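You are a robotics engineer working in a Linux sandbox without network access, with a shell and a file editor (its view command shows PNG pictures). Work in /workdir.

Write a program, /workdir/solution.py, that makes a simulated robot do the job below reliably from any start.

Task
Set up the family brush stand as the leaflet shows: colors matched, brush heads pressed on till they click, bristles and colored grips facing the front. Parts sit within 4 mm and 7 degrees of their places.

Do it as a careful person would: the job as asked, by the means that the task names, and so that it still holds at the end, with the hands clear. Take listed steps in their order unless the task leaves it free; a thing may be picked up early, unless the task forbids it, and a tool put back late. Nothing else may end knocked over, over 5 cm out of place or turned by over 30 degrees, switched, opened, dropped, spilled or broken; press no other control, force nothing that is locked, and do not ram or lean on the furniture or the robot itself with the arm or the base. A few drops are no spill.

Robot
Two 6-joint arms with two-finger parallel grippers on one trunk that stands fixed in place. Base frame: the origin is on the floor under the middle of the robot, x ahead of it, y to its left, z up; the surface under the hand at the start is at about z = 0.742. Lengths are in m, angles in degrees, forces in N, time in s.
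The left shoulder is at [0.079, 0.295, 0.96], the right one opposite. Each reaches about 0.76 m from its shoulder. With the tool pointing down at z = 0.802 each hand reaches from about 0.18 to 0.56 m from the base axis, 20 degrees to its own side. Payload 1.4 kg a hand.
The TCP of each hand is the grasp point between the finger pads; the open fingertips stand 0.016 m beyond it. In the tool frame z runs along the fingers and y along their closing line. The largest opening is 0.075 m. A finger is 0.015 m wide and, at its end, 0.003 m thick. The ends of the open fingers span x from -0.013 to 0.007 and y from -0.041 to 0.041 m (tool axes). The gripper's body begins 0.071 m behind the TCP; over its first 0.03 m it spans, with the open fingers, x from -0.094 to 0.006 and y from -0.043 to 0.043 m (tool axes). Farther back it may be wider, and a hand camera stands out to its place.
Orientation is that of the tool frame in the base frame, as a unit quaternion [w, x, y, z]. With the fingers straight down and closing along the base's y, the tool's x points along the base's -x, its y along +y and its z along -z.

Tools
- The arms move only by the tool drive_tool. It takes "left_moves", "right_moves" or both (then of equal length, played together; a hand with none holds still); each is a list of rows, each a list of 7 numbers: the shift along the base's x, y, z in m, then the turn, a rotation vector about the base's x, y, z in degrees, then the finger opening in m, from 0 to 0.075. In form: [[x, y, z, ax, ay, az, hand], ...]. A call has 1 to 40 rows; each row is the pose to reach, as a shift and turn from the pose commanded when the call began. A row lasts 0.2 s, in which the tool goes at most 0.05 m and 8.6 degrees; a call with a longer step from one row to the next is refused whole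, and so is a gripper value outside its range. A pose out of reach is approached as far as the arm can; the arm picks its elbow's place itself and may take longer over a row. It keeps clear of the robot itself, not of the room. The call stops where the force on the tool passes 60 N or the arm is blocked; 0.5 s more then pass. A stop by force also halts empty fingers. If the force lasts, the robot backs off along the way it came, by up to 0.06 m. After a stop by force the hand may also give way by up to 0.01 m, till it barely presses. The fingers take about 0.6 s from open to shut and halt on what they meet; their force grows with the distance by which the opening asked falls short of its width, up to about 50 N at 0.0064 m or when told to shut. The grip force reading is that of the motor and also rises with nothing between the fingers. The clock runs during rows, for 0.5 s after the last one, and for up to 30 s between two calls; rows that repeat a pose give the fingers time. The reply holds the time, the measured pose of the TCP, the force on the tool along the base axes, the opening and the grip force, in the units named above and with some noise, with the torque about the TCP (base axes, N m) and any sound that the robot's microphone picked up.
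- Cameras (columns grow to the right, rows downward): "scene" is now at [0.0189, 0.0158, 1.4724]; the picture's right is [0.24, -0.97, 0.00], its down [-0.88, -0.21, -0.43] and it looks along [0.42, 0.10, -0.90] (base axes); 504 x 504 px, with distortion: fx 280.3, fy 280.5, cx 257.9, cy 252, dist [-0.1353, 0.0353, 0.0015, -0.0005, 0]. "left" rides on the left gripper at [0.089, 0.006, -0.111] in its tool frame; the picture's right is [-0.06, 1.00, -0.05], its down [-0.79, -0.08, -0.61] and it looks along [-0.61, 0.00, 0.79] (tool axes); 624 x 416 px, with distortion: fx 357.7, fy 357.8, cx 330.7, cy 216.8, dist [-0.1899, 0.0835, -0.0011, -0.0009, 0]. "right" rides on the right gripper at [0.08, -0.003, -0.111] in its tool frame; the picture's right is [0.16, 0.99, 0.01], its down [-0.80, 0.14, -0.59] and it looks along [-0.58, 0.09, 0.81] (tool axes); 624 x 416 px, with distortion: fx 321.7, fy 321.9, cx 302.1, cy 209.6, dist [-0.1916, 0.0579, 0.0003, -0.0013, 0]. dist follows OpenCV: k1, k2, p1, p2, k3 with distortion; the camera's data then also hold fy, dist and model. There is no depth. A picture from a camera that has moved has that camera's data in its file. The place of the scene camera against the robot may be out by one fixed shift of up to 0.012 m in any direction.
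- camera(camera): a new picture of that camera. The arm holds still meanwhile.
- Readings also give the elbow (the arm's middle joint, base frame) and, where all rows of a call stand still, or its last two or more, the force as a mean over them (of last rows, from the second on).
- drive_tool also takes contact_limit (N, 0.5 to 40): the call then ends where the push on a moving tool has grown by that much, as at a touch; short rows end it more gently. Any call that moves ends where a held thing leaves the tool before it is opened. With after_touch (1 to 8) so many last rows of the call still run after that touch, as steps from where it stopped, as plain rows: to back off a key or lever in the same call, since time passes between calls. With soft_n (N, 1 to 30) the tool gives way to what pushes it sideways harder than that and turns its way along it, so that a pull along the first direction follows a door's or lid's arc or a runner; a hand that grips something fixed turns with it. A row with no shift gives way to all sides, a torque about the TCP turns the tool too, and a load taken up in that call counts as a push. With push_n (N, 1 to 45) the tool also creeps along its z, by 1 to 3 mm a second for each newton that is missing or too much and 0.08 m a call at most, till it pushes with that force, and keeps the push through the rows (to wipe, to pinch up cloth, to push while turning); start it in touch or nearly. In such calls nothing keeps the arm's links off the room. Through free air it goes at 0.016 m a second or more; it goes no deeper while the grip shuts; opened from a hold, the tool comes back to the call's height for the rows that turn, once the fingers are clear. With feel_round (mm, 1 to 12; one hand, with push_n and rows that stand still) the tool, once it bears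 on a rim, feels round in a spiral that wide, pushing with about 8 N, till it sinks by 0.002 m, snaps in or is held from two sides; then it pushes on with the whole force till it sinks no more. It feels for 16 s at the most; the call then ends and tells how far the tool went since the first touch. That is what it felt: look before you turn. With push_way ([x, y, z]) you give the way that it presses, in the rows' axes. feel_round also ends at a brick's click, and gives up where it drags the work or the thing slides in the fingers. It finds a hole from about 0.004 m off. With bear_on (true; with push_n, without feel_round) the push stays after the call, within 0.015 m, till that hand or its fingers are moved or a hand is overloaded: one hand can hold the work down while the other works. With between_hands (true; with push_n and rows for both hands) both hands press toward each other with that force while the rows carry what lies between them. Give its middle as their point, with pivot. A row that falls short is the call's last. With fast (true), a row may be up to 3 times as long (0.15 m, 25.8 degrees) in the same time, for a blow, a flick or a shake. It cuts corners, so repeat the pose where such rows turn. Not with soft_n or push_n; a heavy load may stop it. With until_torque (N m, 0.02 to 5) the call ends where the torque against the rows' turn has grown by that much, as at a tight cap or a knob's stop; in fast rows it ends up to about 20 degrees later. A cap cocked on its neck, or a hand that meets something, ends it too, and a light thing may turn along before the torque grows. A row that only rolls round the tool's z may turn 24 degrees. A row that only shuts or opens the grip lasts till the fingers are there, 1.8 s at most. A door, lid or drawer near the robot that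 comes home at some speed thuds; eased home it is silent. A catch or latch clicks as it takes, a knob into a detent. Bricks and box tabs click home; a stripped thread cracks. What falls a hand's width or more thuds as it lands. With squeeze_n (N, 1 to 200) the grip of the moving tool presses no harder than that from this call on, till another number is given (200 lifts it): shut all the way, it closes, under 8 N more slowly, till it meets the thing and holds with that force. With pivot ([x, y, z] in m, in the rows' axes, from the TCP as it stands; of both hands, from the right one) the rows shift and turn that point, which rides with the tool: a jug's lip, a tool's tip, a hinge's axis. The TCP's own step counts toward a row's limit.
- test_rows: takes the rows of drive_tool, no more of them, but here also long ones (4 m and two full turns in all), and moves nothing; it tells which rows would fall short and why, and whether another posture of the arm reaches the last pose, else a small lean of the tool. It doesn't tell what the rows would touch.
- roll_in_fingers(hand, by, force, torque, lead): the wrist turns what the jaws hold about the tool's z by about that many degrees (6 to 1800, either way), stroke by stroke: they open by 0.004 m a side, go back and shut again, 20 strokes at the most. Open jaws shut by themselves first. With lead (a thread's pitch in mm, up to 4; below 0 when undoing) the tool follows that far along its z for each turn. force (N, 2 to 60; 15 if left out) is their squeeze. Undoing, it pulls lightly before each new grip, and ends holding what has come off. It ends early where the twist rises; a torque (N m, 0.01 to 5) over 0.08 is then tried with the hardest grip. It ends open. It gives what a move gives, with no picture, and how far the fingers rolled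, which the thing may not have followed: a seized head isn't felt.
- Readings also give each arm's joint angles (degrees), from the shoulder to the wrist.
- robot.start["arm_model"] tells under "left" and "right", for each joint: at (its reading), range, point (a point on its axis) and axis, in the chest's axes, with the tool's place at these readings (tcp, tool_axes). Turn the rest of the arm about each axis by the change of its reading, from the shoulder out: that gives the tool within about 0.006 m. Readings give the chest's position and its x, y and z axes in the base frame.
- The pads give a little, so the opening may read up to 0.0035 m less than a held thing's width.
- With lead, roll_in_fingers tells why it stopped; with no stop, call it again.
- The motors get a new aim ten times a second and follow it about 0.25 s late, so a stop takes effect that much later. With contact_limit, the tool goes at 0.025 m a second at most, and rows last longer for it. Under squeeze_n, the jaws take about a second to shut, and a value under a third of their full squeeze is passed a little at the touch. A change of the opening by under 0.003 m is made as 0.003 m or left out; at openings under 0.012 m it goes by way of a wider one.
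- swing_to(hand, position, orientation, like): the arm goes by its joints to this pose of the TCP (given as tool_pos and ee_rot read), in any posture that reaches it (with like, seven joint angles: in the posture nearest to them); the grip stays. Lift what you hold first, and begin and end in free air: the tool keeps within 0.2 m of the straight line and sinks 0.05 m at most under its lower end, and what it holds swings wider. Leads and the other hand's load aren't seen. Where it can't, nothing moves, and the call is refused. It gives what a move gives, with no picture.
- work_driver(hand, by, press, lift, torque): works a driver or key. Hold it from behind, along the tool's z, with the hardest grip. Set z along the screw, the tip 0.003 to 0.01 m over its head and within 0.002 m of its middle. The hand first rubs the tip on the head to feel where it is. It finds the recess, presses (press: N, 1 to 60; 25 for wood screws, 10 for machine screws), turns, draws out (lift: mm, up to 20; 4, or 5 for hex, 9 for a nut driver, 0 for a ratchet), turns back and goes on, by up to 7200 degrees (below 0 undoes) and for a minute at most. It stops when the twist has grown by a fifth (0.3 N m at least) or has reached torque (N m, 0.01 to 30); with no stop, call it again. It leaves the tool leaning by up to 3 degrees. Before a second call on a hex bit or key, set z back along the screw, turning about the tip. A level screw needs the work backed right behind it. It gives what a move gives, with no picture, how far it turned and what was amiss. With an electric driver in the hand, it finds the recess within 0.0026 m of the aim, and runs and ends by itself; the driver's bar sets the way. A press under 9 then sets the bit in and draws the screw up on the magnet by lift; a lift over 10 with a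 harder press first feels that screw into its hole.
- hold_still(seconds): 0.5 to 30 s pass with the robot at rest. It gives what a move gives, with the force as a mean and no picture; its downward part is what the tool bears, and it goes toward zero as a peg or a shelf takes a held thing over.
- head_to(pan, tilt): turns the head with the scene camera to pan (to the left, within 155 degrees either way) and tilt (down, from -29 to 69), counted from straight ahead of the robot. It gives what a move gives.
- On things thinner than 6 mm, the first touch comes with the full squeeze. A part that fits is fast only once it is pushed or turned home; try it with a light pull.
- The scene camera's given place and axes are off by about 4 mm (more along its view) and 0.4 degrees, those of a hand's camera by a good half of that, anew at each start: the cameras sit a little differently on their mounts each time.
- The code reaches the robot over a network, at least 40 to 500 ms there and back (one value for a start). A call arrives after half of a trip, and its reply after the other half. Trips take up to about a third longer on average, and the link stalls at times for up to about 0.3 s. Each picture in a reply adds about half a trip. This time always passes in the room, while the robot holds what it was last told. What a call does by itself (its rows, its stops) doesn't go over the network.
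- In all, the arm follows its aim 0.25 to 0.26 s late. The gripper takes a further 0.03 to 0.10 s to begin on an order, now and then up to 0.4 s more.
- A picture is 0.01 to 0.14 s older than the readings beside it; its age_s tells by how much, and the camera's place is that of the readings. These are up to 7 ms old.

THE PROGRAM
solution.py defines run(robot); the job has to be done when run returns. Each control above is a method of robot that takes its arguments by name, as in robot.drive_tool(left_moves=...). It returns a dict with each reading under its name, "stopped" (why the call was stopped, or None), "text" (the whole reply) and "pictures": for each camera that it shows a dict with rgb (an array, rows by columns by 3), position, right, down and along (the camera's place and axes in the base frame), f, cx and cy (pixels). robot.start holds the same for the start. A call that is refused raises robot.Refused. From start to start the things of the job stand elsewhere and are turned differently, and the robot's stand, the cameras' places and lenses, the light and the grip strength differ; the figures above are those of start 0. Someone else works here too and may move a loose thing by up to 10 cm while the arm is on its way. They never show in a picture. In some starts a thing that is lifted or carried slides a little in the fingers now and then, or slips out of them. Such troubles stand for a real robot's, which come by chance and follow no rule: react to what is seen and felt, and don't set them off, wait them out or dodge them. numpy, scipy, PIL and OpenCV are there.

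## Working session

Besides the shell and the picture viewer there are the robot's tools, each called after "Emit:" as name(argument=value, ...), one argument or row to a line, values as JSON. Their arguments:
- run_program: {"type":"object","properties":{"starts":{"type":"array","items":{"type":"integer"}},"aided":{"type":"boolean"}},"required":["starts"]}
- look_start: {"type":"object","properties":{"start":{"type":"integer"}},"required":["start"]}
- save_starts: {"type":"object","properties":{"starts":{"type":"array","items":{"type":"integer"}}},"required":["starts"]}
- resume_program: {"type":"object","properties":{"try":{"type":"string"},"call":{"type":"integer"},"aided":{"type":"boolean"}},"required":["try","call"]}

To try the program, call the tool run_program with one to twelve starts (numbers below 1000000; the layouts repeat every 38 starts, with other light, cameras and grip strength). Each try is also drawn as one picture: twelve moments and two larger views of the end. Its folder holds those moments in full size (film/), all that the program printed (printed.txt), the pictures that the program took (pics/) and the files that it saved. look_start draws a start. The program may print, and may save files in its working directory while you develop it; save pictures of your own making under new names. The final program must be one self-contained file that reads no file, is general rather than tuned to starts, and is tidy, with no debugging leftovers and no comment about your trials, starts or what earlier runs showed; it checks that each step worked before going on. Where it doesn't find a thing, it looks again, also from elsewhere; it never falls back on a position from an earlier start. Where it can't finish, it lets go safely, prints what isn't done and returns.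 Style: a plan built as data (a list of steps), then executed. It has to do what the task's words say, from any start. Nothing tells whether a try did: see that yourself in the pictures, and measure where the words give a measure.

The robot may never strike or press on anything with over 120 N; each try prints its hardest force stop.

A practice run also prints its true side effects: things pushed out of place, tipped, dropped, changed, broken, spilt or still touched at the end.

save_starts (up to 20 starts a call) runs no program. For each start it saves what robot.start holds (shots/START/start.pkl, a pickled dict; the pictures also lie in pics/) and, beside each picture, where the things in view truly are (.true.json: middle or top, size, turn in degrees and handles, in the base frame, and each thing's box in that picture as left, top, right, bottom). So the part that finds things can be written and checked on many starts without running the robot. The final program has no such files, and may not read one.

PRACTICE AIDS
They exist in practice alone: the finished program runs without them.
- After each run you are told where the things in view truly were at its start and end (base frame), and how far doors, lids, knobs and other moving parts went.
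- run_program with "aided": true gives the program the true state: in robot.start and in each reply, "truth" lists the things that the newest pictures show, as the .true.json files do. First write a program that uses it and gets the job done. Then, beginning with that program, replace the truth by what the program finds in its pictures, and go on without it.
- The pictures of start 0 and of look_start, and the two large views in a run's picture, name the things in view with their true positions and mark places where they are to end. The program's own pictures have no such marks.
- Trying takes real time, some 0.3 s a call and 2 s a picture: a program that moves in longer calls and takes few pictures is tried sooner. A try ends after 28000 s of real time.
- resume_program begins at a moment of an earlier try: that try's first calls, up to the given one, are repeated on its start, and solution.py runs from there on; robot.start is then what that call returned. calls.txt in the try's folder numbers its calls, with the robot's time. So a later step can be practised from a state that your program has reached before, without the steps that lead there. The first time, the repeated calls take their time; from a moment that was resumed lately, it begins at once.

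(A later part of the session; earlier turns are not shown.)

Emit:
run_program(
  starts=[45487,86025,59231,52368,63179,81371,97615,38269,54099,80922],
)

```text
start 45487: the program ran to its end; ended at 1526 s after 714 calls; force stops 0; side effects: none; picture: runs/071_start45487/film.png
truly, at the start (base frame, m): family brush stand middle [0.565, 0.154, 0.755], turned -89.0 degrees; pink toothbrush handle middle [0.506, 0.475, 0.822], turned -59.0 degrees; pink ring middle [0.481, -0.152, 0.742], turned -152.0 degrees; blue toothbrush handle middle [0.516, 0.416, 0.822], turned -123.0 degrees; blue ring middle [0.489, -0.09, 0.742], turned -52.0 degrees; green toothbrush handle middle [0.525, 0.357, 0.822], turned -24.0 degrees; floss box middle [0.421, 0.442, 0.761], turned -123.0 degrees; gray drip saucer middle [0.428, -0.16, 0.746], turned 7.0 degrees; yellow rinsing cup middle [0.408, 0.385, 0.778], turned 22.0 degrees; brush head middle [0.545, -0.121, 0.779], turned -97.0 degrees; brush head middle [0.538, -0.181, 0.779], turned -64.0 degrees; brush head middle [0.524, -0.228, 0.775], turned -109.0 degrees; handle tray middle [0.451, 0.406, 0.742], turned -81.0 degrees; brush head tray middle [0.475, -0.173, 0.746], turned -97.0 degrees
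truly, at the end (base frame, m): family brush stand middle [0.564, 0.154, 0.755], turned -89.0 degrees; pink toothbrush handle middle [0.561, 0.267, 0.842], turned -89.0 degrees; blue toothbrush handle middle [0.563, 0.215, 0.842], turned -88.0 degrees; green toothbrush handle middle [0.563, 0.162, 0.842], turned -89.0 degrees; green ring middle [0.563, 0.162, 0.9], turned -49.0 degrees; floss box middle [0.564, 0.114, 0.781], turned -88.0 degrees; gray drip saucer middle [0.565, 0.051, 0.766], turned 36.0 degrees; yellow rinsing cup middle [0.565, 0.052, 0.802], turned -18.0 degrees; brush head middle [0.561, 0.215, 0.941], turned -90.0 degrees; brush head middle [0.561, 0.162, 0.941], turned -89.0 degrees; brush head middle [0.56, 0.267, 0.941], turned -91.0 degrees; handle tray middle [0.447, 0.404, 0.742], turned -81.0 degrees; brush head tray middle [0.479, -0.179, 0.746], turned -96.0 degrees

start 86025: the program ran to its end; ended at 674 s after 352 calls; force stops 0; side effects: none; picture: runs/071_start86025/film.png
truly, at the start (base frame, m): family brush stand middle [0.41, 0.058, 0.77], turned 19.0 degrees; pink toothbrush handle middle [0.371, 0.412, 0.837], turned 166.0 degrees; pink ring middle [0.442, -0.272, 0.758], turned 41.0 degrees; blue toothbrush handle middle [0.359, 0.471, 0.837], turned 7.0 degrees; blue ring middle [0.344, -0.232, 0.757], turned -35.0 degrees; green toothbrush handle middle [0.383, 0.354, 0.837], turned -140.0 degrees; green ring middle [0.339, -0.132, 0.757], turned 81.0 degrees; floss box middle [0.229, 0.46, 0.776], turned -95.0 degrees; gray drip saucer middle [0.318, -0.185, 0.761], turned -118.0 degrees; yellow rinsing cup middle [0.275, 0.369, 0.793], turned 4.0 degrees; brush head middle [0.434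, -0.098, 0.79], turned -81.0 degrees; brush head middle [0.41, -0.16, 0.79], turned -78.0 degrees; brush head middle [0.424, -0.247, 0.79], turned -96.0 degrees; handle tray middle [0.307, 0.4, 0.757], turned -79.0 degrees; brush head tray middle [0.371, -0.186, 0.761], turned -79.0 degrees; toothbrush leaflet middle [0.736, 0.085, 0.882], turned -86.0 degrees
truly, at the end (base frame, m): family brush stand middle [0.41, 0.058, 0.77], turned 19.0 degrees; pink toothbrush handle middle [0.303, 0.022, 0.857], turned 21.0 degrees; pink ring middle [0.444, -0.273, 0.758], turned 41.0 degrees; blue toothbrush handle middle [0.352, 0.038, 0.857], turned 18.0 degrees; blue ring middle [0.352, 0.038, 0.915], turned -1.0 degrees; green toothbrush handle middle [0.402, 0.056, 0.857], turned 20.0 degrees; green ring middle [0.402, 0.055, 0.915], turned 103.0 degrees; floss box middle [0.447, 0.071, 0.796], turned -160.0 degrees; gray drip saucer middle [0.507, 0.092, 0.781], turned -63.0 degrees; yellow rinsing cup middle [0.507, 0.092, 0.817], turned -30.0 degrees; brush head middle [0.435, -0.098, 0.79], turned -81.0 degrees; brush head middle [0.411, -0.16, 0.79], turned -78.0 degrees; brush head middle [0.425, -0.248, 0.79], turned -96.0 degrees; handle tray middle [0.307, 0.399, 0.757], turned -79.0 degrees; brush head tray middle [0.372, -0.187, 0.761], turned -79.0 degrees; blue pajama top middle [0.488, 0.668, 0.779], its own corners (two of the hem, then the upper outer ends) [[0.511, 0.68, 0.761], [0.488, 0.686, 0.751], [0.416, 0.746, 0.75], [0.529, 0.573, 0.765]], the middle of its top edge [0.44, 0.642, 0.751], 22% lying open
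Stopped because the pink ring is stuck on the tray. Not done: rings onto their handles; grips still to the front; heads pressed on, bristles to the front; everything still in place; each head has clicked, in line with its grip; hands clear

start 59231: the program ran to its end; ended at 1657 s after 778 calls; force stops 0; side effects: none; picture: runs/071_start59231/film.png
truly, at the start (base frame, m): family brush stand middle [0.455, 0.065, 0.762], turned 161.0 degrees; pink toothbrush handle middle [0.484, 0.32, 0.829], turned 91.0 degrees; pink ring middle [0.413, -0.343, 0.745], turned 44.0 degrees; blue toothbrush handle middle [0.493, 0.379, 0.829], turned 65.0 degrees; blue ring middle [0.315, -0.238, 0.749], turned 170.0 degrees; green toothbrush handle middle [0.475, 0.261, 0.829], turned -15.0 degrees; green ring middle [0.349, -0.147, 0.749], turned 154.0 degrees; floss box middle [0.349, 0.392, 0.768], turned 167.0 degrees; gray drip saucer middle [0.291, -0.18, 0.752], turned -149.0 degrees; yellow rinsing cup middle [0.38, 0.309, 0.785], turned 64.0 degrees; brush head middle [0.409, -0.148, 0.782], turned -78.0 degrees; brush head middle [0.406, -0.2, 0.782], turned -121.0 degrees; brush head middle [0.403, -0.252, 0.782], turned -87.0 degrees; handle tray middle [0.42, 0.33, 0.749], turned -98.0 degrees; brush head tray middle [0.364, -0.199, 0.753], turned -95.0 degrees
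truly, at the end (base frame, m): family brush stand middle [0.455, 0.065, 0.762], turned 160.0 degrees; pink toothbrush handle middle [0.56, 0.028, 0.849], turned 160.0 degrees; pink ring middle [0.56, 0.028, 0.907], turned 79.0 degrees; blue toothbrush handle middle [0.511, 0.044, 0.849], turned 163.0 degrees; blue ring middle [0.512, 0.044, 0.907], turned -155.0 degrees; green toothbrush handle middle [0.463, 0.062, 0.849], turned 160.0 degrees; green ring middle [0.463, 0.062, 0.907], turned -167.0 degrees; floss box middle [0.416, 0.078, 0.788], turned 160.0 degrees; gray drip saucer middle [0.356, 0.099, 0.772], turned 13.0 degrees; yellow rinsing cup middle [0.357, 0.099, 0.809], turned 28.0 degrees; brush head middle [0.56, 0.029, 0.948], turned 157.0 degrees; brush head middle [0.512, 0.046, 0.948], turned 161.0 degrees; brush head middle [0.464, 0.064, 0.948], turned 160.0 degrees; handle tray middle [0.42, 0.33, 0.749], turned -98.0 degrees; brush head tray middle [0.365, -0.203, 0.753], turned -95.0 degrees; blue pajama top middle [0.607, 0.6, 0.771], its own corners (two of the hem, then the upper outer ends) [[0.632, 0.608, 0.753], [0.61, 0.618, 0.742], [0.55, 0.69, 0.742], [0.63, 0.499, 0.757]], the middle of its top edge [0.555, 0.584, 0.742], 22% lying open

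start 52368: the program ran to its end; ended at 2042 s after 981 calls; force stops 0; side effects: none; picture: runs/071_start52368/film.png
truly, at the start (base frame, m): family brush stand middle [0.559, 0.076, 0.758], turned 160.0 degrees; pink toothbrush handle middle [0.513, 0.289, 0.825], turned 33.0 degrees; pink ring middle [0.423, -0.296, 0.745], turned 20.0 degrees; blue toothbrush handle middle [0.529, 0.408, 0.825], turned 11.0 degrees; blue ring middle [0.511, -0.172, 0.745], turned 54.0 degrees; green toothbrush handle middle [0.521, 0.348, 0.825], turned -19.0 degrees; green ring middle [0.469, -0.29, 0.745], turned 88.0 degrees; floss box middle [0.549, 0.481, 0.76], turned -72.0 degrees; gray drip saucer middle [0.444, -0.237, 0.749], turned -136.0 degrees; yellow rinsing cup middle [0.399, 0.324, 0.781], turned 9.0 degrees; brush head middle [0.534, -0.149, 0.778], turned -65.0 degrees; brush head middle [0.576, -0.277, 0.782], turned -81.0 degrees; brush head tray middle [0.504, -0.228, 0.749], turned -81.0 degrees; handle tray middle [0.457, 0.356, 0.745], turned -97.0 degrees
truly, at the end (base frame, m): family brush stand middle [0.559, 0.076, 0.758], turned 160.0 degrees; pink toothbrush handle middle [0.664, 0.037, 0.845], turned 160.0 degrees; pink ring middle [0.664, 0.036, 0.903], turned 55.0 degrees; blue toothbrush handle middle [0.615, 0.055, 0.845], turned 162.0 degrees; blue ring middle [0.614, 0.055, 0.903], turned 27.0 degrees; green toothbrush handle middle [0.566, 0.073, 0.845], turned 160.0 degrees; green ring middle [0.566, 0.073, 0.903], turned 105.0 degrees; floss box middle [0.521, 0.09, 0.784], turned 159.0 degrees; gray drip saucer middle [0.461, 0.111, 0.769], turned -107.0 degrees; yellow rinsing cup middle [0.46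, 0.111, 0.805], turned -25.0 degrees; brush head middle [0.664, 0.038, 0.944], turned 160.0 degrees; brush head middle [0.615, 0.056, 0.944], turned 159.0 degrees; brush head middle [0.567, 0.074, 0.944], turned 158.0 degrees; handle tray middle [0.456, 0.356, 0.745], turned -97.0 degrees; brush head tray middle [0.505, -0.227, 0.749], turned -81.0 degrees

start 63179: the program ran to its end; ended at 1180 s after 579 calls; force stops 0; side effects: none; picture: runs/071_start63179/film.png
truly, at the start (base frame, m): family brush stand middle [0.428, 0.058, 0.764], turned 28.0 degrees; pink toothbrush handle middle [0.432, 0.339, 0.831], turned 40.0 degrees; pink ring middle [0.443, -0.315, 0.747], turned 27.0 degrees; blue toothbrush handle middle [0.425, 0.279, 0.831], turned -112.0 degrees; blue ring middle [0.386, -0.157, 0.751], turned -39.0 degrees; green toothbrush handle middle [0.438, 0.398, 0.831], turned 114.0 degrees; green ring middle [0.377, -0.324, 0.747], turned -126.0 degrees; floss box middle [0.416, 0.507, 0.766], turned -79.0 degrees; gray drip saucer middle [0.354, -0.248, 0.754], turned -19.0 degrees; yellow rinsing cup middle [0.302, 0.324, 0.787], turned 135.0 degrees; brush head middle [0.459, -0.131, 0.788], turned -85.0 degrees; brush head middle [0.465, -0.19, 0.788], turned -85.0 degrees; brush head middle [0.448, -0.255, 0.784], turned -90.0 degrees; brush head tray middle [0.402, -0.196, 0.755], turned -85.0 degrees; handle tray middle [0.367, 0.346, 0.751], turned -96.0 degrees
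truly, at the end (base frame, m): family brush stand middle [0.428, 0.058, 0.764], turned 28.0 degrees; pink toothbrush handle middle [0.329, 0.005, 0.851], turned 28.0 degrees; blue toothbrush handle middle [0.376, 0.029, 0.851], turned 27.0 degrees; green toothbrush handle middle [0.421, 0.053, 0.851], turned 28.0 degrees; green ring middle [0.421, 0.054, 0.909], turned -1.0 degrees; floss box middle [0.463, 0.077, 0.79], turned -152.0 degrees; gray drip saucer middle [0.52, 0.107, 0.774], turned -35.0 degrees; yellow rinsing cup middle [0.52, 0.106, 0.811], turned 106.0 degrees; brush head middle [0.422, 0.052, 0.95], turned 28.0 degrees; brush head middle [0.376, 0.028, 0.95], turned 26.0 degrees; brush head middle [0.33, 0.004, 0.95], turned 29.0 degrees; handle tray middle [0.365, 0.347, 0.751], turned -96.0 degrees; brush head tray middle [0.399, -0.188, 0.755], turned -85.0 degrees; blue pajama top middle [0.517, 0.644, 0.773], its own corners (two of the hem, then the upper outer ends) [[0.54, 0.656, 0.755], [0.517, 0.662, 0.744], [0.447, 0.724, 0.744], [0.556, 0.548, 0.759]], the middle of its top edge [0.468, 0.619, 0.745], 22% lying open

start 81371: the program ran to its end; ended at 1506 s after 760 calls; force stops 0; side effects: none; picture: runs/071_start81371/film.png
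truly, at the start (base frame, m): family brush stand middle [0.557, 0.024, 0.754], turned -135.0 degrees; pink toothbrush handle middle [0.551, 0.32, 0.821], turned -30.0 degrees; pink ring middle [0.485, -0.33, 0.741], turned 23.0 degrees; blue toothbrush handle middle [0.539, 0.378, 0.821], turned -150.0 degrees; blue ring middle [0.461, -0.223, 0.741], turned -54.0 degrees; green toothbrush handle middle [0.564, 0.261, 0.821], turned -74.0 degrees; green ring middle [0.447, -0.324, 0.741], turned 110.0 degrees; floss box middle [0.462, 0.345, 0.76], turned 15.0 degrees; gray drip saucer middle [0.55, -0.403, 0.741], turned -93.0 degrees; yellow rinsing cup middle [0.451, 0.274, 0.778], turned -27.0 degrees; brush head middle [0.556, -0.179, 0.774], turned -86.0 degrees; brush head middle [0.54, -0.258, 0.778], turned -86.0 degrees; brush head middle [0.544, -0.318, 0.778], turned -86.0 degrees; handle tray middle [0.488, 0.306, 0.741], turned -78.0 degrees; brush head tray middle [0.476, -0.263, 0.745], turned -86.0 degrees
truly, at the end (base frame, m): family brush stand middle [0.557, 0.025, 0.754], turned -135.0 degrees; pink toothbrush handle middle [0.635, 0.105, 0.841], turned -135.0 degrees; pink ring middle [0.636, 0.105, 0.899], turned 112.0 degrees; blue toothbrush handle middle [0.599, 0.067, 0.841], turned -132.0 degrees; green toothbrush handle middle [0.562, 0.031, 0.841], turned -134.0 degrees; floss box middle [0.529, -0.003, 0.78], turned 46.0 degrees; gray drip saucer middle [0.485, -0.049, 0.765], turned -22.0 degrees; yellow rinsing cup middle [0.486, -0.048, 0.802], turned -55.0 degrees; brush head middle [0.634, 0.106, 0.94], turned -134.0 degrees; brush head middle [0.597, 0.068, 0.94], turned -136.0 degrees; brush head middle [0.561, 0.032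, 0.94], turned -136.0 degrees; handle tray middle [0.486, 0.306, 0.741], turned -78.0 degrees; brush head tray middle [0.479, -0.261, 0.745], turned -85.0 degrees

start 97615: the program ran to its end; ended at 888 s after 398 calls; force stops 0; side effects: none; picture: runs/071_start97615/film.png
truly, at the start (base frame, m): family brush stand middle [0.41, 0.058, 0.77], turned 19.0 degrees; pink toothbrush handle middle [0.371, 0.412, 0.837], turned 166.0 degrees; pink ring middle [0.442, -0.272, 0.758], turned 41.0 degrees; blue toothbrush handle middle [0.359, 0.471, 0.837], turned 7.0 degrees; blue ring middle [0.344, -0.232, 0.757], turned -35.0 degrees; green toothbrush handle middle [0.383, 0.354, 0.837], turned -140.0 degrees; green ring middle [0.339, -0.132, 0.757], turned 81.0 degrees; floss box middle [0.229, 0.46, 0.776], turned -95.0 degrees; gray drip saucer middle [0.318, -0.185, 0.761], turned -118.0 degrees; yellow rinsing cup middle [0.275, 0.369, 0.793], turned 4.0 degrees; brush head middle [0.434, -0.098, 0.79], turned -81.0 degrees; brush head middle [0.41, -0.16, 0.79], turned -78.0 degrees; brush head middle [0.424, -0.247, 0.79], turned -96.0 degrees; handle tray middle [0.307, 0.4, 0.757], turned -79.0 degrees; brush head tray middle [0.371, -0.186, 0.761], turned -79.0 degrees; toothbrush leaflet middle [0.736, 0.085, 0.882], turned -86.0 degrees
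truly, at the end (base frame, m): family brush stand middle [0.41, 0.058, 0.77], turned 19.0 degrees; pink toothbrush handle middle [0.304, 0.022, 0.857], turned 21.0 degrees; pink ring middle [0.447, -0.274, 0.758], turned 46.0 degrees; blue toothbrush handle middle [0.352, 0.038, 0.857], turned 21.0 degrees; blue ring middle [0.352, 0.039, 0.915], turned 5.0 degrees; green toothbrush handle middle [0.402, 0.056, 0.857], turned 20.0 degrees; green ring middle [0.402, 0.056, 0.915], turned 102.0 degrees; floss box middle [0.447, 0.072, 0.796], turned -161.0 degrees; gray drip saucer middle [0.508, 0.093, 0.781], turned -75.0 degrees; yellow rinsing cup middle [0.508, 0.092, 0.817], turned -62.0 degrees; brush head middle [0.425, -0.101, 0.79], turned -76.0 degrees; brush head middle [0.407, -0.164, 0.79], turned -73.0 degrees; brush head middle [0.427, -0.251, 0.79], turned -91.0 degrees; handle tray middle [0.305, 0.404, 0.757], turned -78.0 degrees; brush head tray middle [0.369, -0.194, 0.761], turned -74.0 degrees; blue pajama top middle [0.488, 0.668, 0.779], its own corners (two of the hem, then the upper outer ends) [[0.511, 0.68, 0.761], [0.488, 0.686, 0.751], [0.416, 0.746, 0.75], [0.529, 0.573, 0.765]], the middle of its top edge [0.44, 0.642, 0.751], 22% lying open
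Stopped because the pink ring is stuck on the tray. Not done: rings onto their handles; grips still to the front; heads pressed on, bristles to the front; everything still in place; each head has clicked, in line with its grip; hands clear

start 38269: the program ran to its end; ended at 1357 s after 726 calls; force stops 1, the hardest at 60 N; side effects: none; picture: runs/071_start38269/film.png
truly, at the start (base frame, m): family brush stand middle [0.538, -0.041, 0.752], turned 13.0 degrees; pink toothbrush handle middle [0.552, 0.27, 0.819], turned 0.0 degrees; pink ring middle [0.463, -0.34, 0.739], turned 26.0 degrees; blue toothbrush handle middle [0.544, 0.21, 0.819], turned -4.0 degrees; blue ring middle [0.454, -0.282, 0.739], turned -74.0 degrees; green toothbrush handle middle [0.536, 0.151, 0.819], turned -12.0 degrees; green ring middle [0.363, -0.445, 0.735], turned 25.0 degrees; floss box middle [0.427, 0.259, 0.758], turned 87.0 degrees; gray drip saucer middle [0.363, -0.366, 0.742], turned -54.0 degrees; yellow rinsing cup middle [0.452, 0.162, 0.775], turned -145.0 degrees; brush head middle [0.533, -0.264, 0.772], turned -96.0 degrees; brush head tray middle [0.447, -0.334, 0.743], turned -98.0 degrees; handle tray middle [0.48, 0.219, 0.739], turned -98.0 degrees
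truly, at the end (base frame, m): family brush stand middle [0.538, -0.041, 0.752], turned 13.0 degrees; pink toothbrush handle middle [0.429, -0.066, 0.839], turned 13.0 degrees; blue toothbrush handle middle [0.479, -0.055, 0.839], turned 11.0 degrees; green toothbrush handle middle [0.53, -0.042, 0.839], turned 12.0 degrees; green ring middle [0.531, -0.042, 0.897], turned 151.0 degrees; floss box middle [0.577, -0.031, 0.778], turned -167.0 degrees; gray drip saucer middle [0.638, -0.016, 0.762], turned -8.0 degrees; yellow rinsing cup middle [0.638, -0.015, 0.799], turned -157.0 degrees; brush head middle [0.531, -0.043, 0.938], turned 14.0 degrees; brush head middle [0.479, -0.056, 0.938], turned 11.0 degrees; brush head middle [0.429, -0.067, 0.938], turned 13.0 degrees; brush head tray middle [0.447, -0.334, 0.743], turned -98.0 degrees; handle tray middle [0.479, 0.22, 0.739], turned -98.0 degrees

start 54099: the program ran to its end; ended at 1442 s after 748 calls; force stops 0; side effects: none; picture: runs/071_start54099/film.png
truly, at the start (base frame, m): family brush stand middle [0.527, 0.076, 0.755], turned -130.0 degrees; pink ring middle [0.44, -0.259, 0.742], turned 108.0 degrees; blue toothbrush handle middle [0.53, 0.418, 0.822], turned -147.0 degrees; blue ring middle [0.501, -0.159, 0.742], turned -31.0 degrees; green toothbrush handle middle [0.539, 0.298, 0.822], turned -29.0 degrees; green ring middle [0.464, -0.214, 0.742], turned 88.0 degrees; floss box middle [0.379, 0.382, 0.761], turned 1.0 degrees; gray drip saucer middle [0.414, -0.152, 0.746], turned 83.0 degrees; yellow rinsing cup middle [0.424, 0.319, 0.778], turned -81.0 degrees; brush head middle [0.546, -0.139, 0.775], turned -128.0 degrees; brush head middle [0.545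, -0.209, 0.779], turned -71.0 degrees; brush head middle [0.518, -0.279, 0.775], turned -101.0 degrees; handle tray middle [0.47, 0.353, 0.742], turned -85.0 degrees; brush head tray middle [0.484, -0.19, 0.746], turned -106.0 degrees
truly, at the end (base frame, m): family brush stand middle [0.527, 0.076, 0.755], turned -130.0 degrees; pink toothbrush handle middle [0.599, 0.162, 0.842], turned -131.0 degrees; blue toothbrush handle middle [0.566, 0.122, 0.842], turned -131.0 degrees; blue ring middle [0.566, 0.122, 0.9], turned 4.0 degrees; green toothbrush handle middle [0.531, 0.082, 0.842], turned -130.0 degrees; green ring middle [0.531, 0.082, 0.9], turned 115.0 degrees; floss box middle [0.501, 0.046, 0.781], turned -129.0 degrees; gray drip saucer middle [0.46, -0.004, 0.766], turned 134.0 degrees; yellow rinsing cup middle [0.458, -0.004, 0.802], turned -115.0 degrees; brush head middle [0.598, 0.163, 0.941], turned -131.0 degrees; brush head middle [0.565, 0.123, 0.941], turned -131.0 degrees; brush head middle [0.531, 0.083, 0.941], turned -127.0 degrees; handle tray middle [0.466, 0.352, 0.742], turned -85.0 degrees; brush head tray middle [0.484, -0.19, 0.746], turned -106.0 degrees

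start 80922: the program ran to its end; ended at 1461 s after 751 calls; force stops 0; side effects: none; picture: runs/071_start80922/film.png
truly, at the start (base frame, m): family brush stand middle [0.5, 0.098, 0.761], turned 149.0 degrees; pink toothbrush handle middle [0.524, 0.353, 0.828], turned -162.0 degrees; pink ring middle [0.493, -0.223, 0.748], turned 64.0 degrees; blue toothbrush handle middle [0.527, 0.413, 0.828], turned 143.0 degrees; blue ring middle [0.508, -0.273, 0.748], turned -145.0 degrees; green toothbrush handle middle [0.522, 0.293, 0.828], turned -94.0 degrees; green ring middle [0.471, -0.172, 0.748], turned 4.0 degrees; floss box middle [0.456, 0.389, 0.767], turned 2.0 degrees; gray drip saucer middle [0.432, -0.287, 0.751], turned -98.0 degrees; yellow rinsing cup middle [0.406, 0.316, 0.784], turned 64.0 degrees; brush head middle [0.514, -0.159, 0.78], turned -88.0 degrees; brush head middle [0.544, -0.206, 0.784], turned -116.0 degrees; brush head middle [0.547, -0.283, 0.78], turned -98.0 degrees; handle tray middle [0.46, 0.356, 0.748], turned -93.0 degrees; brush head tray middle [0.481, -0.214, 0.752], turned -84.0 degrees
truly, at the end (base frame, m): family brush stand middle [0.5, 0.098, 0.761], turned 149.0 degrees; pink toothbrush handle middle [0.595, 0.04, 0.848], turned 152.0 degrees; blue toothbrush handle middle [0.55, 0.066, 0.848], turned 149.0 degrees; green toothbrush handle middle [0.506, 0.094, 0.848], turned 151.0 degrees; green ring middle [0.506, 0.094, 0.906], turned 31.0 degrees; floss box middle [0.465, 0.119, 0.787], turned -31.0 degrees; gray drip saucer middle [0.411, 0.152, 0.771], turned -9.0 degrees; yellow rinsing cup middle [0.41, 0.152, 0.808], turned 43.0 degrees; brush head middle [0.596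, 0.041, 0.946], turned 150.0 degrees; brush head middle [0.551, 0.067, 0.946], turned 151.0 degrees; brush head middle [0.507, 0.095, 0.946], turned 149.0 degrees; handle tray middle [0.459, 0.356, 0.748], turned -92.0 degrees; brush head tray middle [0.477, -0.208, 0.752], turned -84.0 degrees
```

```bash
cd /workdir; cat tmp/sheet.py; for d in runs/*; do n=${d##*start}; [ $((n%38)) = 31 ] && echo $d $(wc -l < $d/calls.txt) $(grep -c "def experiment" $d/solution.py); done; for s in 45487 63179 81371 38269 54099 80922; do echo $s $(ls runs/071_start$s/pics/*.png | tail -8 | xargs -n1 basename); done
```

```text
import sys,glob,cv2,numpy as np,json
# sheet.py run t0 t1 [cols] : hand pictures between two robot times
d=glob.glob('/workdir/runs/'+sys.argv[1])[-1]; t0,t1=map(float,sys.argv[2:4]); cols=int(sys.argv[4]) if len(sys.argv)>4 else 4
C=[l.split() for l in open(d+'/calls.txt') if l.split()[-1]=='camera']; P=[f for f in sorted(glob.glob(d+'/pics/*.png'),key=lambda f:int(f.split('/')[-1].split('_')[0])) if '/000_' not in f]
print(len(C),len(P)); ims=[]; W=1560//cols
for c,f in zip(C,P):
    if t0<=float(c[1])<=t1:
        im=cv2.imread(f); im=cv2.resize(im if 'scene' in f else im[::-1,::-1],(W,W*2//3),interpolation=cv2.INTER_AREA); cv2.putText(im,f'{c[0]} {c[1]}s',(3,14),0,.5,(0,255,255),1); ims.append(im)
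while len(ims)%cols: ims.append(0*ims[0])
cv2.imwrite('/workdir/tmp/'+(sys.argv[5] if len(sys.argv)>5 else 'a')+'.png',np.vstack([np.hstack(ims[r:r+cols]) for r in range(0,len(ims),cols)]))
runs/033_start31 705 0
runs/037_start31
runs/043_start31 565 0
runs/047_start31 364 1
runs/048_start31 358 1
runs/049_start31 358 1
runs/050_start69 355 0
runs/066_start3337 324 0
runs/071_start86025 352 0
runs/071_start97615 398 0
45487 759_left.png 761_left.png 763_left.png 766_left.png 768_left.png 770_left.png 772_left.png 774_left.png
63179 617_left.png 619_left.png 621_left.png 624_left.png 626_left.png 629_right.png 631_right.png 634_left.png
81371 803_left.png 805_left.png 807_left.png 809_left.png 811_left.png 813_left.png 815_left.png 818_left.png
38269 763_right.png 766_right.png 768_right.png 770_right.png 772_right.png 776_left.png 778_left.png 781_right.png
54099 790_left.png 792_left.png 794_left.png 796_left.png 798_left.png 800_left.png 802_left.png 804_left.png
80922 797_left.png 799_left.png 801_left.png 803_left.png 805_left.png 807_left.png 809_left.png 811_left.pngbash: runs/037_start31/calls.txt: No such file or directory
grep: runs/037_start31/solution.py: No such file or directory
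```

```bash
cd /workdir && for r in 047 048 049; do echo == $r; sed -n '/^def experiment/,$p' runs/${r}_start31/solution.py; tail -25 runs/${r}_start31/out.txt | cut -c1-250; done; python3 - <<'EOF'
import cv2,glob,numpy as np
ims=[]
for s in (45487,59231,52368,63179,81371,38269,54099,80922):
    fs=sorted(glob.glob(f'/workdir/runs/071_start{s}/film/*')); 
    print(s,[f.split('/')[-1] for f in fs[-3:]], cv2.imread(fs[-1]).shape)
EOF
python3 tmp/sheet.py '071*86025' 560 680 3 a
```

```text
== 047
def experiment(robot):
    w=K.world; ring=w.named('pink ring')[0]; K.focus=[ring]
    tray=min(w.named('tray'),key=lambda t:norm(t.place()-ring.place()))
    seat=Seat(w.named('pink handle')[0],shift(z=SHOULDER))
    grasp=plan_carry(w,ring,seat.pose())[0]; arm=grasp.arm; helper=arm.other
    K.grasp(ring,grasp)
    def tell(s):
        K.look(arm); print(s,arm.reply['right_force'],arm.reply['left_force'],round(arm.gap,1),[(t['name'][-4:],t['centre'],t['tilt']) for t in K.spy.now if t['name'] in('pink ring','brush head tray')])
    spot=tray.place()+TRAY_FLOOR*UP
    az,pi=grid(np.arange(-180,180,10),np.arange(10,61,10))
    tools=pose(spot)@aim(az,pi)@shift(z=-15)
    room=np.minimum(clearance(w,tools,hand_balls(helper),0,tray,spot[2]+5),40)
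    mine=hand_balls(arm); theirs=hand_balls(helper)
    apart=(norm(carry(tools,theirs[:,:3])[:,:,None]-carry(arm.pose(),mine[:,:3]))-mine[:,3]-theirs[:,3:4]).min((1,2))
    merit=np.minimum(np.minimum(room,apart/2),joint_margin(helper.solve(tools))*2)
    k=merit.argmax(); print(az[k],pi[k],room[k],apart[k],merit[k]); tool=tools[k]
    K.go(helper,shift(z=25)@tool,0); helper.glide(tool,20,12); tell('held')
    arm.grip(0,40); start=arm.pose()
    for f in (1,2,3,4,6,8,10,13):
        arm.bear([shift(z=3)@start]*3,[-f]*3); tell(f'pull {f}')
 grasp 0 pink ring right pitch 0 z 16 q [4.1 48.3 85.8 47.7 92.5 8.8] doubt 9.7
    2 r pinkring(87,0.92,1.59,2) [2.5 1.5 3.2 0.0] 
    4 r pinkring(95,0.87,1.50,1) [2.5 1.5 3.2 0.0] 
    6 r pinkring(103,0.94,1.46,1) [2.4 1.5 3.3 0.0] 
    10 r pinkring(63,0.92,1.17,0) [2.4 0.6 3.6 0.0] 
   gap 17.5 in hand [0.2 0.5 -0.8 -0.2 0.3 0.1]
-40.0 60.0 34.01415806120886 61.84951040312127 30.924755201560636
    14 r pinkring(65,0.92,1.19,0) [2.4 0.6 3.6 0.0] 
held [0.6, 0.1, 0.9] [1.5, 0.1, 1.2] 17.5 [('ring', [0.442, -0.271, 0.758], 0), ('tray', [0.371, -0.185, 0.761], 0)]
    17 r pinkring(62,0.92,1.18,2) [2.2 0.9 3.7 0.0] 
pull 1 [0.3, 0.3, 0.0] [0.4, 0.4, 26.4] 17.1 [('ring', [0.442, -0.271, 0.758], 0), ('tray', [0.371, -0.185, 0.761], 0)]
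    19 r pinkring(64,0.94,1.20,3) [2.2 1.1 3.8 0.0] 
pull 2 [0.1, 0.3, 0.2] [0.0, 0.3, 25.5] 17.1 [('ring', [0.442, -0.271, 0.758], 0), ('tray', [0.371, -0.185, 0.761], 0)]
    21 r pinkring(64,0.92,1.20,2) [2.0 1.1 3.0 0.0] 
pull 3 [-0.7, -1.0, -1.2] [0.4, 0.3, 25.7] 17.1 [('ring', [0.442, -0.271, 0.759], 0), ('tray', [0.37, -0.185, 0.761], 0)]
    23 r pinkring(63,0.89,1.17,2) [2.0 0.5 3.1 0.0] 
pull 4 [-0.1, -0.2, -1.2] [0.4, 0.7, 27.4] 17.1 [('ring', [0.442, -0.271, 0.759], 0), ('tray', [0.37, -0.185, 0.761], 0)]
    25 r pinkring(64,0.94,1.19,2) [1.7 0.9 3.4 0.0] 
pull 6 [-0.6, -0.7, -2.4] [0.0, 1.5, 26.7] 17.1 [('ring', [0.442, -0.271, 0.759], 0), ('tray', [0.37, -0.185, 0.762], 0)]
    27 r pinkring(64,0.94,1.20,1) [1.7 0.9 3.7 0.0] 
pull 8 [0.0, -0.1, -3.8] [-1.2, 1.1, 26.1] 17.1 [('ring', [0.442, -0.271, 0.759], 0), ('tray', [0.37, -0.185, 0.762], 0)]
    29 r pinkring(64,0.92,1.20,0) [1.7 0.7 3.8 0.0] 
pull 10 [0.1, -0.5, -6.1] [-3.8, 4.0, 25.1] 17.1 [('ring', [0.442, -0.271, 0.759], 0), ('tray', [0.37, -0.185, 0.762], 0)]
    31 r pinkring(64,0.95,1.19,0) [2.4 0.7 3.5 0.0] 
pull 13 [0.4, 0.0, -7.8] [-6.2, 5.7, 27.9] 17.1 [('ring', [0.441, -0.271, 0.76], 0), ('tray', [0.37, -0.185, 0.762], 0)]
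== 048
def experiment(robot):
    w=K.world; ring=w.named('pink ring')[0]; K.focus=[ring]
    tray=min(w.named('tray'),key=lambda t:norm(t.place()-ring.place()))
    seat=Seat(w.named('pink handle')[0],shift(z=SHOULDER))
    grasp=plan_carry(w,ring,seat.pose())[0]; arm=grasp.arm; helper=arm.other
    K.grasp(ring,grasp)
    def tell(s):
        K.look(arm); print(s,arm.reply['right_force'],arm.reply['left_force'],round(arm.gap,1),[(t['name'][-4:],t['centre'],t['tilt'],t['yaw']) for t in K.spy.now if t['name'] in('pink ring','brush head tray')])
    spot=tray.place()+TRAY_FLOOR*UP
    az,pi=grid(np.arange(-180,180,10),np.arange(10,61,10))
    tools=pose(spot)@aim(az,pi)@shift(z=-15)
    room=np.minimum(clearance(w,tools,hand_balls(helper),0,tray,spot[2]+5),40)
    mine=hand_balls(arm); theirs=hand_balls(helper)
    apart=(norm(carry(tools,theirs[:,:3])[:,:,None]-carry(arm.pose(),mine[:,:3]))-mine[:,3]-theirs[:,3:4]).min((1,2))
    merit=np.minimum(np.minimum(room,apart/2),joint_margin(helper.solve(tools))*2)
    k=merit.argmax(); print(az[k],pi[k],room[k],apart[k],merit[k]); tool=tools[k]
    K.go(helper,shift(z=25)@tool,0); helper.glide(tool,20,12); tell('held')
    arm.grip(0,40); start=arm.pose()
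    s0=ring.pose(); local=ring.local()
    def free(): return [t for t in K.spy.now if t['name']=='pink ring'][0]['centre'][2]>0.765
    for name,axis,amp in (('twist',UP,20),('rock x',start[:3,0],15),('rock y',start[:3,1],15)):
        for k in range(4):
            arm.bear([nudge(s0,np.r_[0,0,3,axis*amp*(-1)**k])@inverse(local)]*2,[-9]*2); tell(f'{name} {k}')
            if free(): return
    for f in (16,20,25):
        arm.bear([shift(z=3)@start]*3,[-f]*3); tell(f'pull {f}')
        if free(): return
 grasp 0 pink ring right pitch 0 z 16 q [4.1 48.3 85.8 47.7 92.5 8.8] doubt 9.7
    2 r pinkring(87,0.93,1.59,2) [2.5 1.4 3.2 0.0] 
    4 r pinkring(95,0.97,1.51,2) [2.5 1.5 3.3 0.0] 
    6 r pinkring(104,0.88,1.43,1) [2.4 1.6 3.3 0.0] 
    10 r pinkring(63,0.84,1.12,1) [2.4 0.6 3.5 0.0] 
   gap 17.5 in hand [0.1 0.3 -0.9 -0.5 0.3 0.2]
-40.0 60.0 34.01324225593093 64.21931413018588 32.10965706509294
    14 r pinkring(65,0.86,1.19,0) [2.5 0.7 3.5 0.0] 
held [0.3, -0.6, 0.3] [1.5, 0.1, 1.2] 17.5 [('ring', [0.442, -0.271, 0.758], 0, 41.0), ('tray', [0.371, -0.185, 0.761], 0, -79.0)]
    wide head 0.07,1->1.84 [1.5 -8.1 -7.4 -0.1 0.9 -1.2]
    17 r pinkring(62,0.87,1.24,10) [1.5 2.1 3.5 0.0] 
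twist 0 [1.1, 0.7, -5.3] [-4.8, 4.4, 25.6] 17.1 [('ring', [0.444, -0.271, 0.76], 0, 48.0), ('tray', [0.363, -0.194, 0.762], 0, -72.0)]
    19 r pinkring(65,0.86,0.94,12) [8.7 5.1 2.9 0.0] 
twist 1 [0.8, -0.5, -6.3] [-5.4, 5.1, 27.1] 17.9 [('ring', [0.436, -0.275, 0.76], 1, 43.0), ('tray', [0.361, -0.192, 0.762], 0, -76.0)]
    wide head 1.45,40->1.79 [-0.6 5.1 4.4 -0.1 3.9 -4.7]
    21 r pinkring(63,0.89,1.22,3) [7.0 2.6 2.6 0.0] 
twist 2 [0.0, 0.6, -5.4] [-3.9, 2.0, 27.8] 17.5 [('ring', [0.437, -0.273, 0.76], 0, 44.0), ('tray', [0.362, -0.191, 0.762], 0, -76.0)]
    23 r pinkring(63,0.87,1.08,0) [6.2 4.2 3.1 0.0] 
twist 3 [2.5, -0.9, -6.9] [-4.0, 5.3, 26.5] 17.5 [('ring', [0.437, -0.274, 0.76], 1, 43.0), ('tray', [0.361, -0.191, 0.762], 1, -76.0)]
    wide pink ring 1.31,4->1.72 [-0.5 -2.1 1.8 2.1 -1.4 2.8]
    25 r head!(126,0.11,0.08,5) head!(81,0.11,0.15,17) pinkring(36,0.78,0.94,4) [3.7 2.1 1.8 0.0] 
rock x 0 [-3.1, -1.0, -5.3] [-4.8, 4.5, 24.0] 17.5 [('ring', [0.445, -0.262, 0.772], 5, 46.0), ('tray', [0.365, -0.184, 0.768], 4, -73.0)]
== 049
def experiment(robot):
    w=K.world; ring=w.named('pink ring')[0]; K.focus=[ring]
    tray=min(w.named('tray'),key=lambda t:norm(t.place()-ring.place()))
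    seat=Seat(w.named('pink handle')[0],shift(z=SHOULDER))
    print('local',carry(inverse(tray.pose()),ring.place()))
    grasp=plan_carry(w,ring,seat.pose())[0]; arm=grasp.arm
    K.grasp(ring,grasp)
    def tell(s):
        K.look(arm); print(s,arm.reply['right_force'],arm.reply['right_ft_torque'],round(arm.gap,1),'tool',round(180-tilt(arm.pose()),1),[(t['name'][-4:],t['centre'],t['tilt'],t['yaw']) for t in K.spy.now if t['name'] in('pink ring','brush head tray')])
    arm.grip(0,200); start=arm.pose()
    inward=unit(start[:3,1]*[1,1,0]); inward*=np.sign(inward@(tray.place()-ring.place())); print(inward,tray.pose()[:3,0])
    pivot=pose(ring.place()+11*inward); axis=np.cross(UP,inward)
    for a in (0,5,10,14,18,22,26,30):
        arm.bear([nudge(pivot,np.r_[0,0,0,axis*a])@inverse(pivot)@start]*2,[12]*2); tell(f'pry {a}')
    arm.rise(20); tell('up')
    15 r pinkring(63,0.84,1.12,2) [2.7 1.7 3.0 0.0] 
pry 10 [-3.0, -3.7, 9.9] [1.06, -0.1, 0.11] 17.1 tool 6.8 [('ring', [0.442, -0.272, 0.758], 3, 41.0), ('tray', [0.371, -0.186, 0.761], 0, -79.0)]
    17 r pinkring(60,0.52,1.03,5) [1.6 1.5 3.2 0.0] 
pry 14 [-2.9, -4.0, 9.5] [1.06, -0.11, 0.14] 17.5 tool 11.1 [('ring', [0.443, -0.272, 0.758], 4, 41.0), ('tray', [0.371, -0.186, 0.761], 0, -79.0)]
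    19 r pinkring!(63,0.40,0.86,8) [1.8 1.0 4.1 0.0] 
pry 18 [-2.5, -3.7, 10.7] [1.0, -0.17, 0.22] 17.9 tool 15.0 [('ring', [0.443, -0.271, 0.759], 4, 41.0), ('tray', [0.371, -0.185, 0.761], 0, -79.0)]
    21 r pinkring!(63,0.38,0.76,20) [1.8 1.3 4.4 0.0] 
pry 22 [-3.6, -3.5, 11.0] [0.92, -0.24, 0.3] 18.2 tool 19.4 [('ring', [0.443, -0.271, 0.759], 5, 41.0), ('tray', [0.371, -0.185, 0.761], 0, -79.0)]
    wide pink ring 0.63,7->1.23 [0.2 -0.9 1.3 0.8 0.5 -0.3]
    23 r pinkring(68,0.44,0.79,3) [0.5 1.8 4.7 0.0] 
pry 26 [-3.0, -2.7, 10.3] [0.82, -0.18, 0.24] 18.2 tool 23.2 [('ring', [0.443, -0.271, 0.759], 5, 41.0), ('tray', [0.371, -0.185, 0.761], 0, -79.0)]
   ## stopped 24 stopped in row 2 (right hand): the held thing left the tool; the commanded pose is now the measured one
Traceback (most recent call last):
  File "solution.py", line 2497, in run
    globals().get('experiment',plain_run)(robot)
    ~~~~~~~~~~~~~~~~~~~~~~~~~~~~~~~~~~~~~^^^^^^^
  File "solution.py", line 2531, in experiment
    arm.bear([nudge(pivot,np.r_[0,0,0,axis*a])@inverse(pivot)@start]*2,[12]*2); tell(f'pry {a}')
    ~~~~~~~~^^^^^^^^^^^^^^^^^^^^^^^^^^^^^^^^^^^^^^^^^^^^^^^^^^^^^^^^^^^^^^^^^^
  File "solution.py", line 1019, in bear
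    self.send([self.solve(tool) + self.bias + self.pressing(force) for tool, force in zip(tools, forces)])
    ~~~~~~~~~^^^^^^^^^^^^^^^^^^^^^^^^^^^^^^^^^^^^^^^^^^^^^^^^^^^^^^^^^^^^^^^^^^^^^^^^^^^^^^^^^^^^^^^^^^^^^
  File "solution.py", line 970, in send
    raise Trouble(f'the {self.side} arm ' + (f'was {stop}' if stop else 'fell short'))
<run_path>.Trouble: the right arm was stopped in row 2 (right hand): the held thing left the tool; the commanded pose is now the measured one
45487 ['09_1091s.png', '10_1277s.png', '11_1526s.png'] (400, 640, 3)
59231 ['09_1159s.png', '10_1430s.png', '11_1657s.png'] (400, 640, 3)
52368 ['09_1392s.png', '10_1744s.png', '11_2042s.png'] (400, 640, 3)
63179 ['09_878s.png', '10_1028s.png', '11_1180s.png'] (400, 640, 3)
81371 ['09_1080s.png', '10_1344s.png', '11_1506s.png'] (400, 640, 3)
38269 ['09_1000s.png', '10_1175s.png', '11_1357s.png'] (400, 640, 3)
54099 ['09_1053s.png', '10_1233s.png', '11_1442s.png'] (400, 640, 3)
80922 ['09_1014s.png', '10_1191s.png', '11_1461s.png'] (400, 640, 3)
116 116
```

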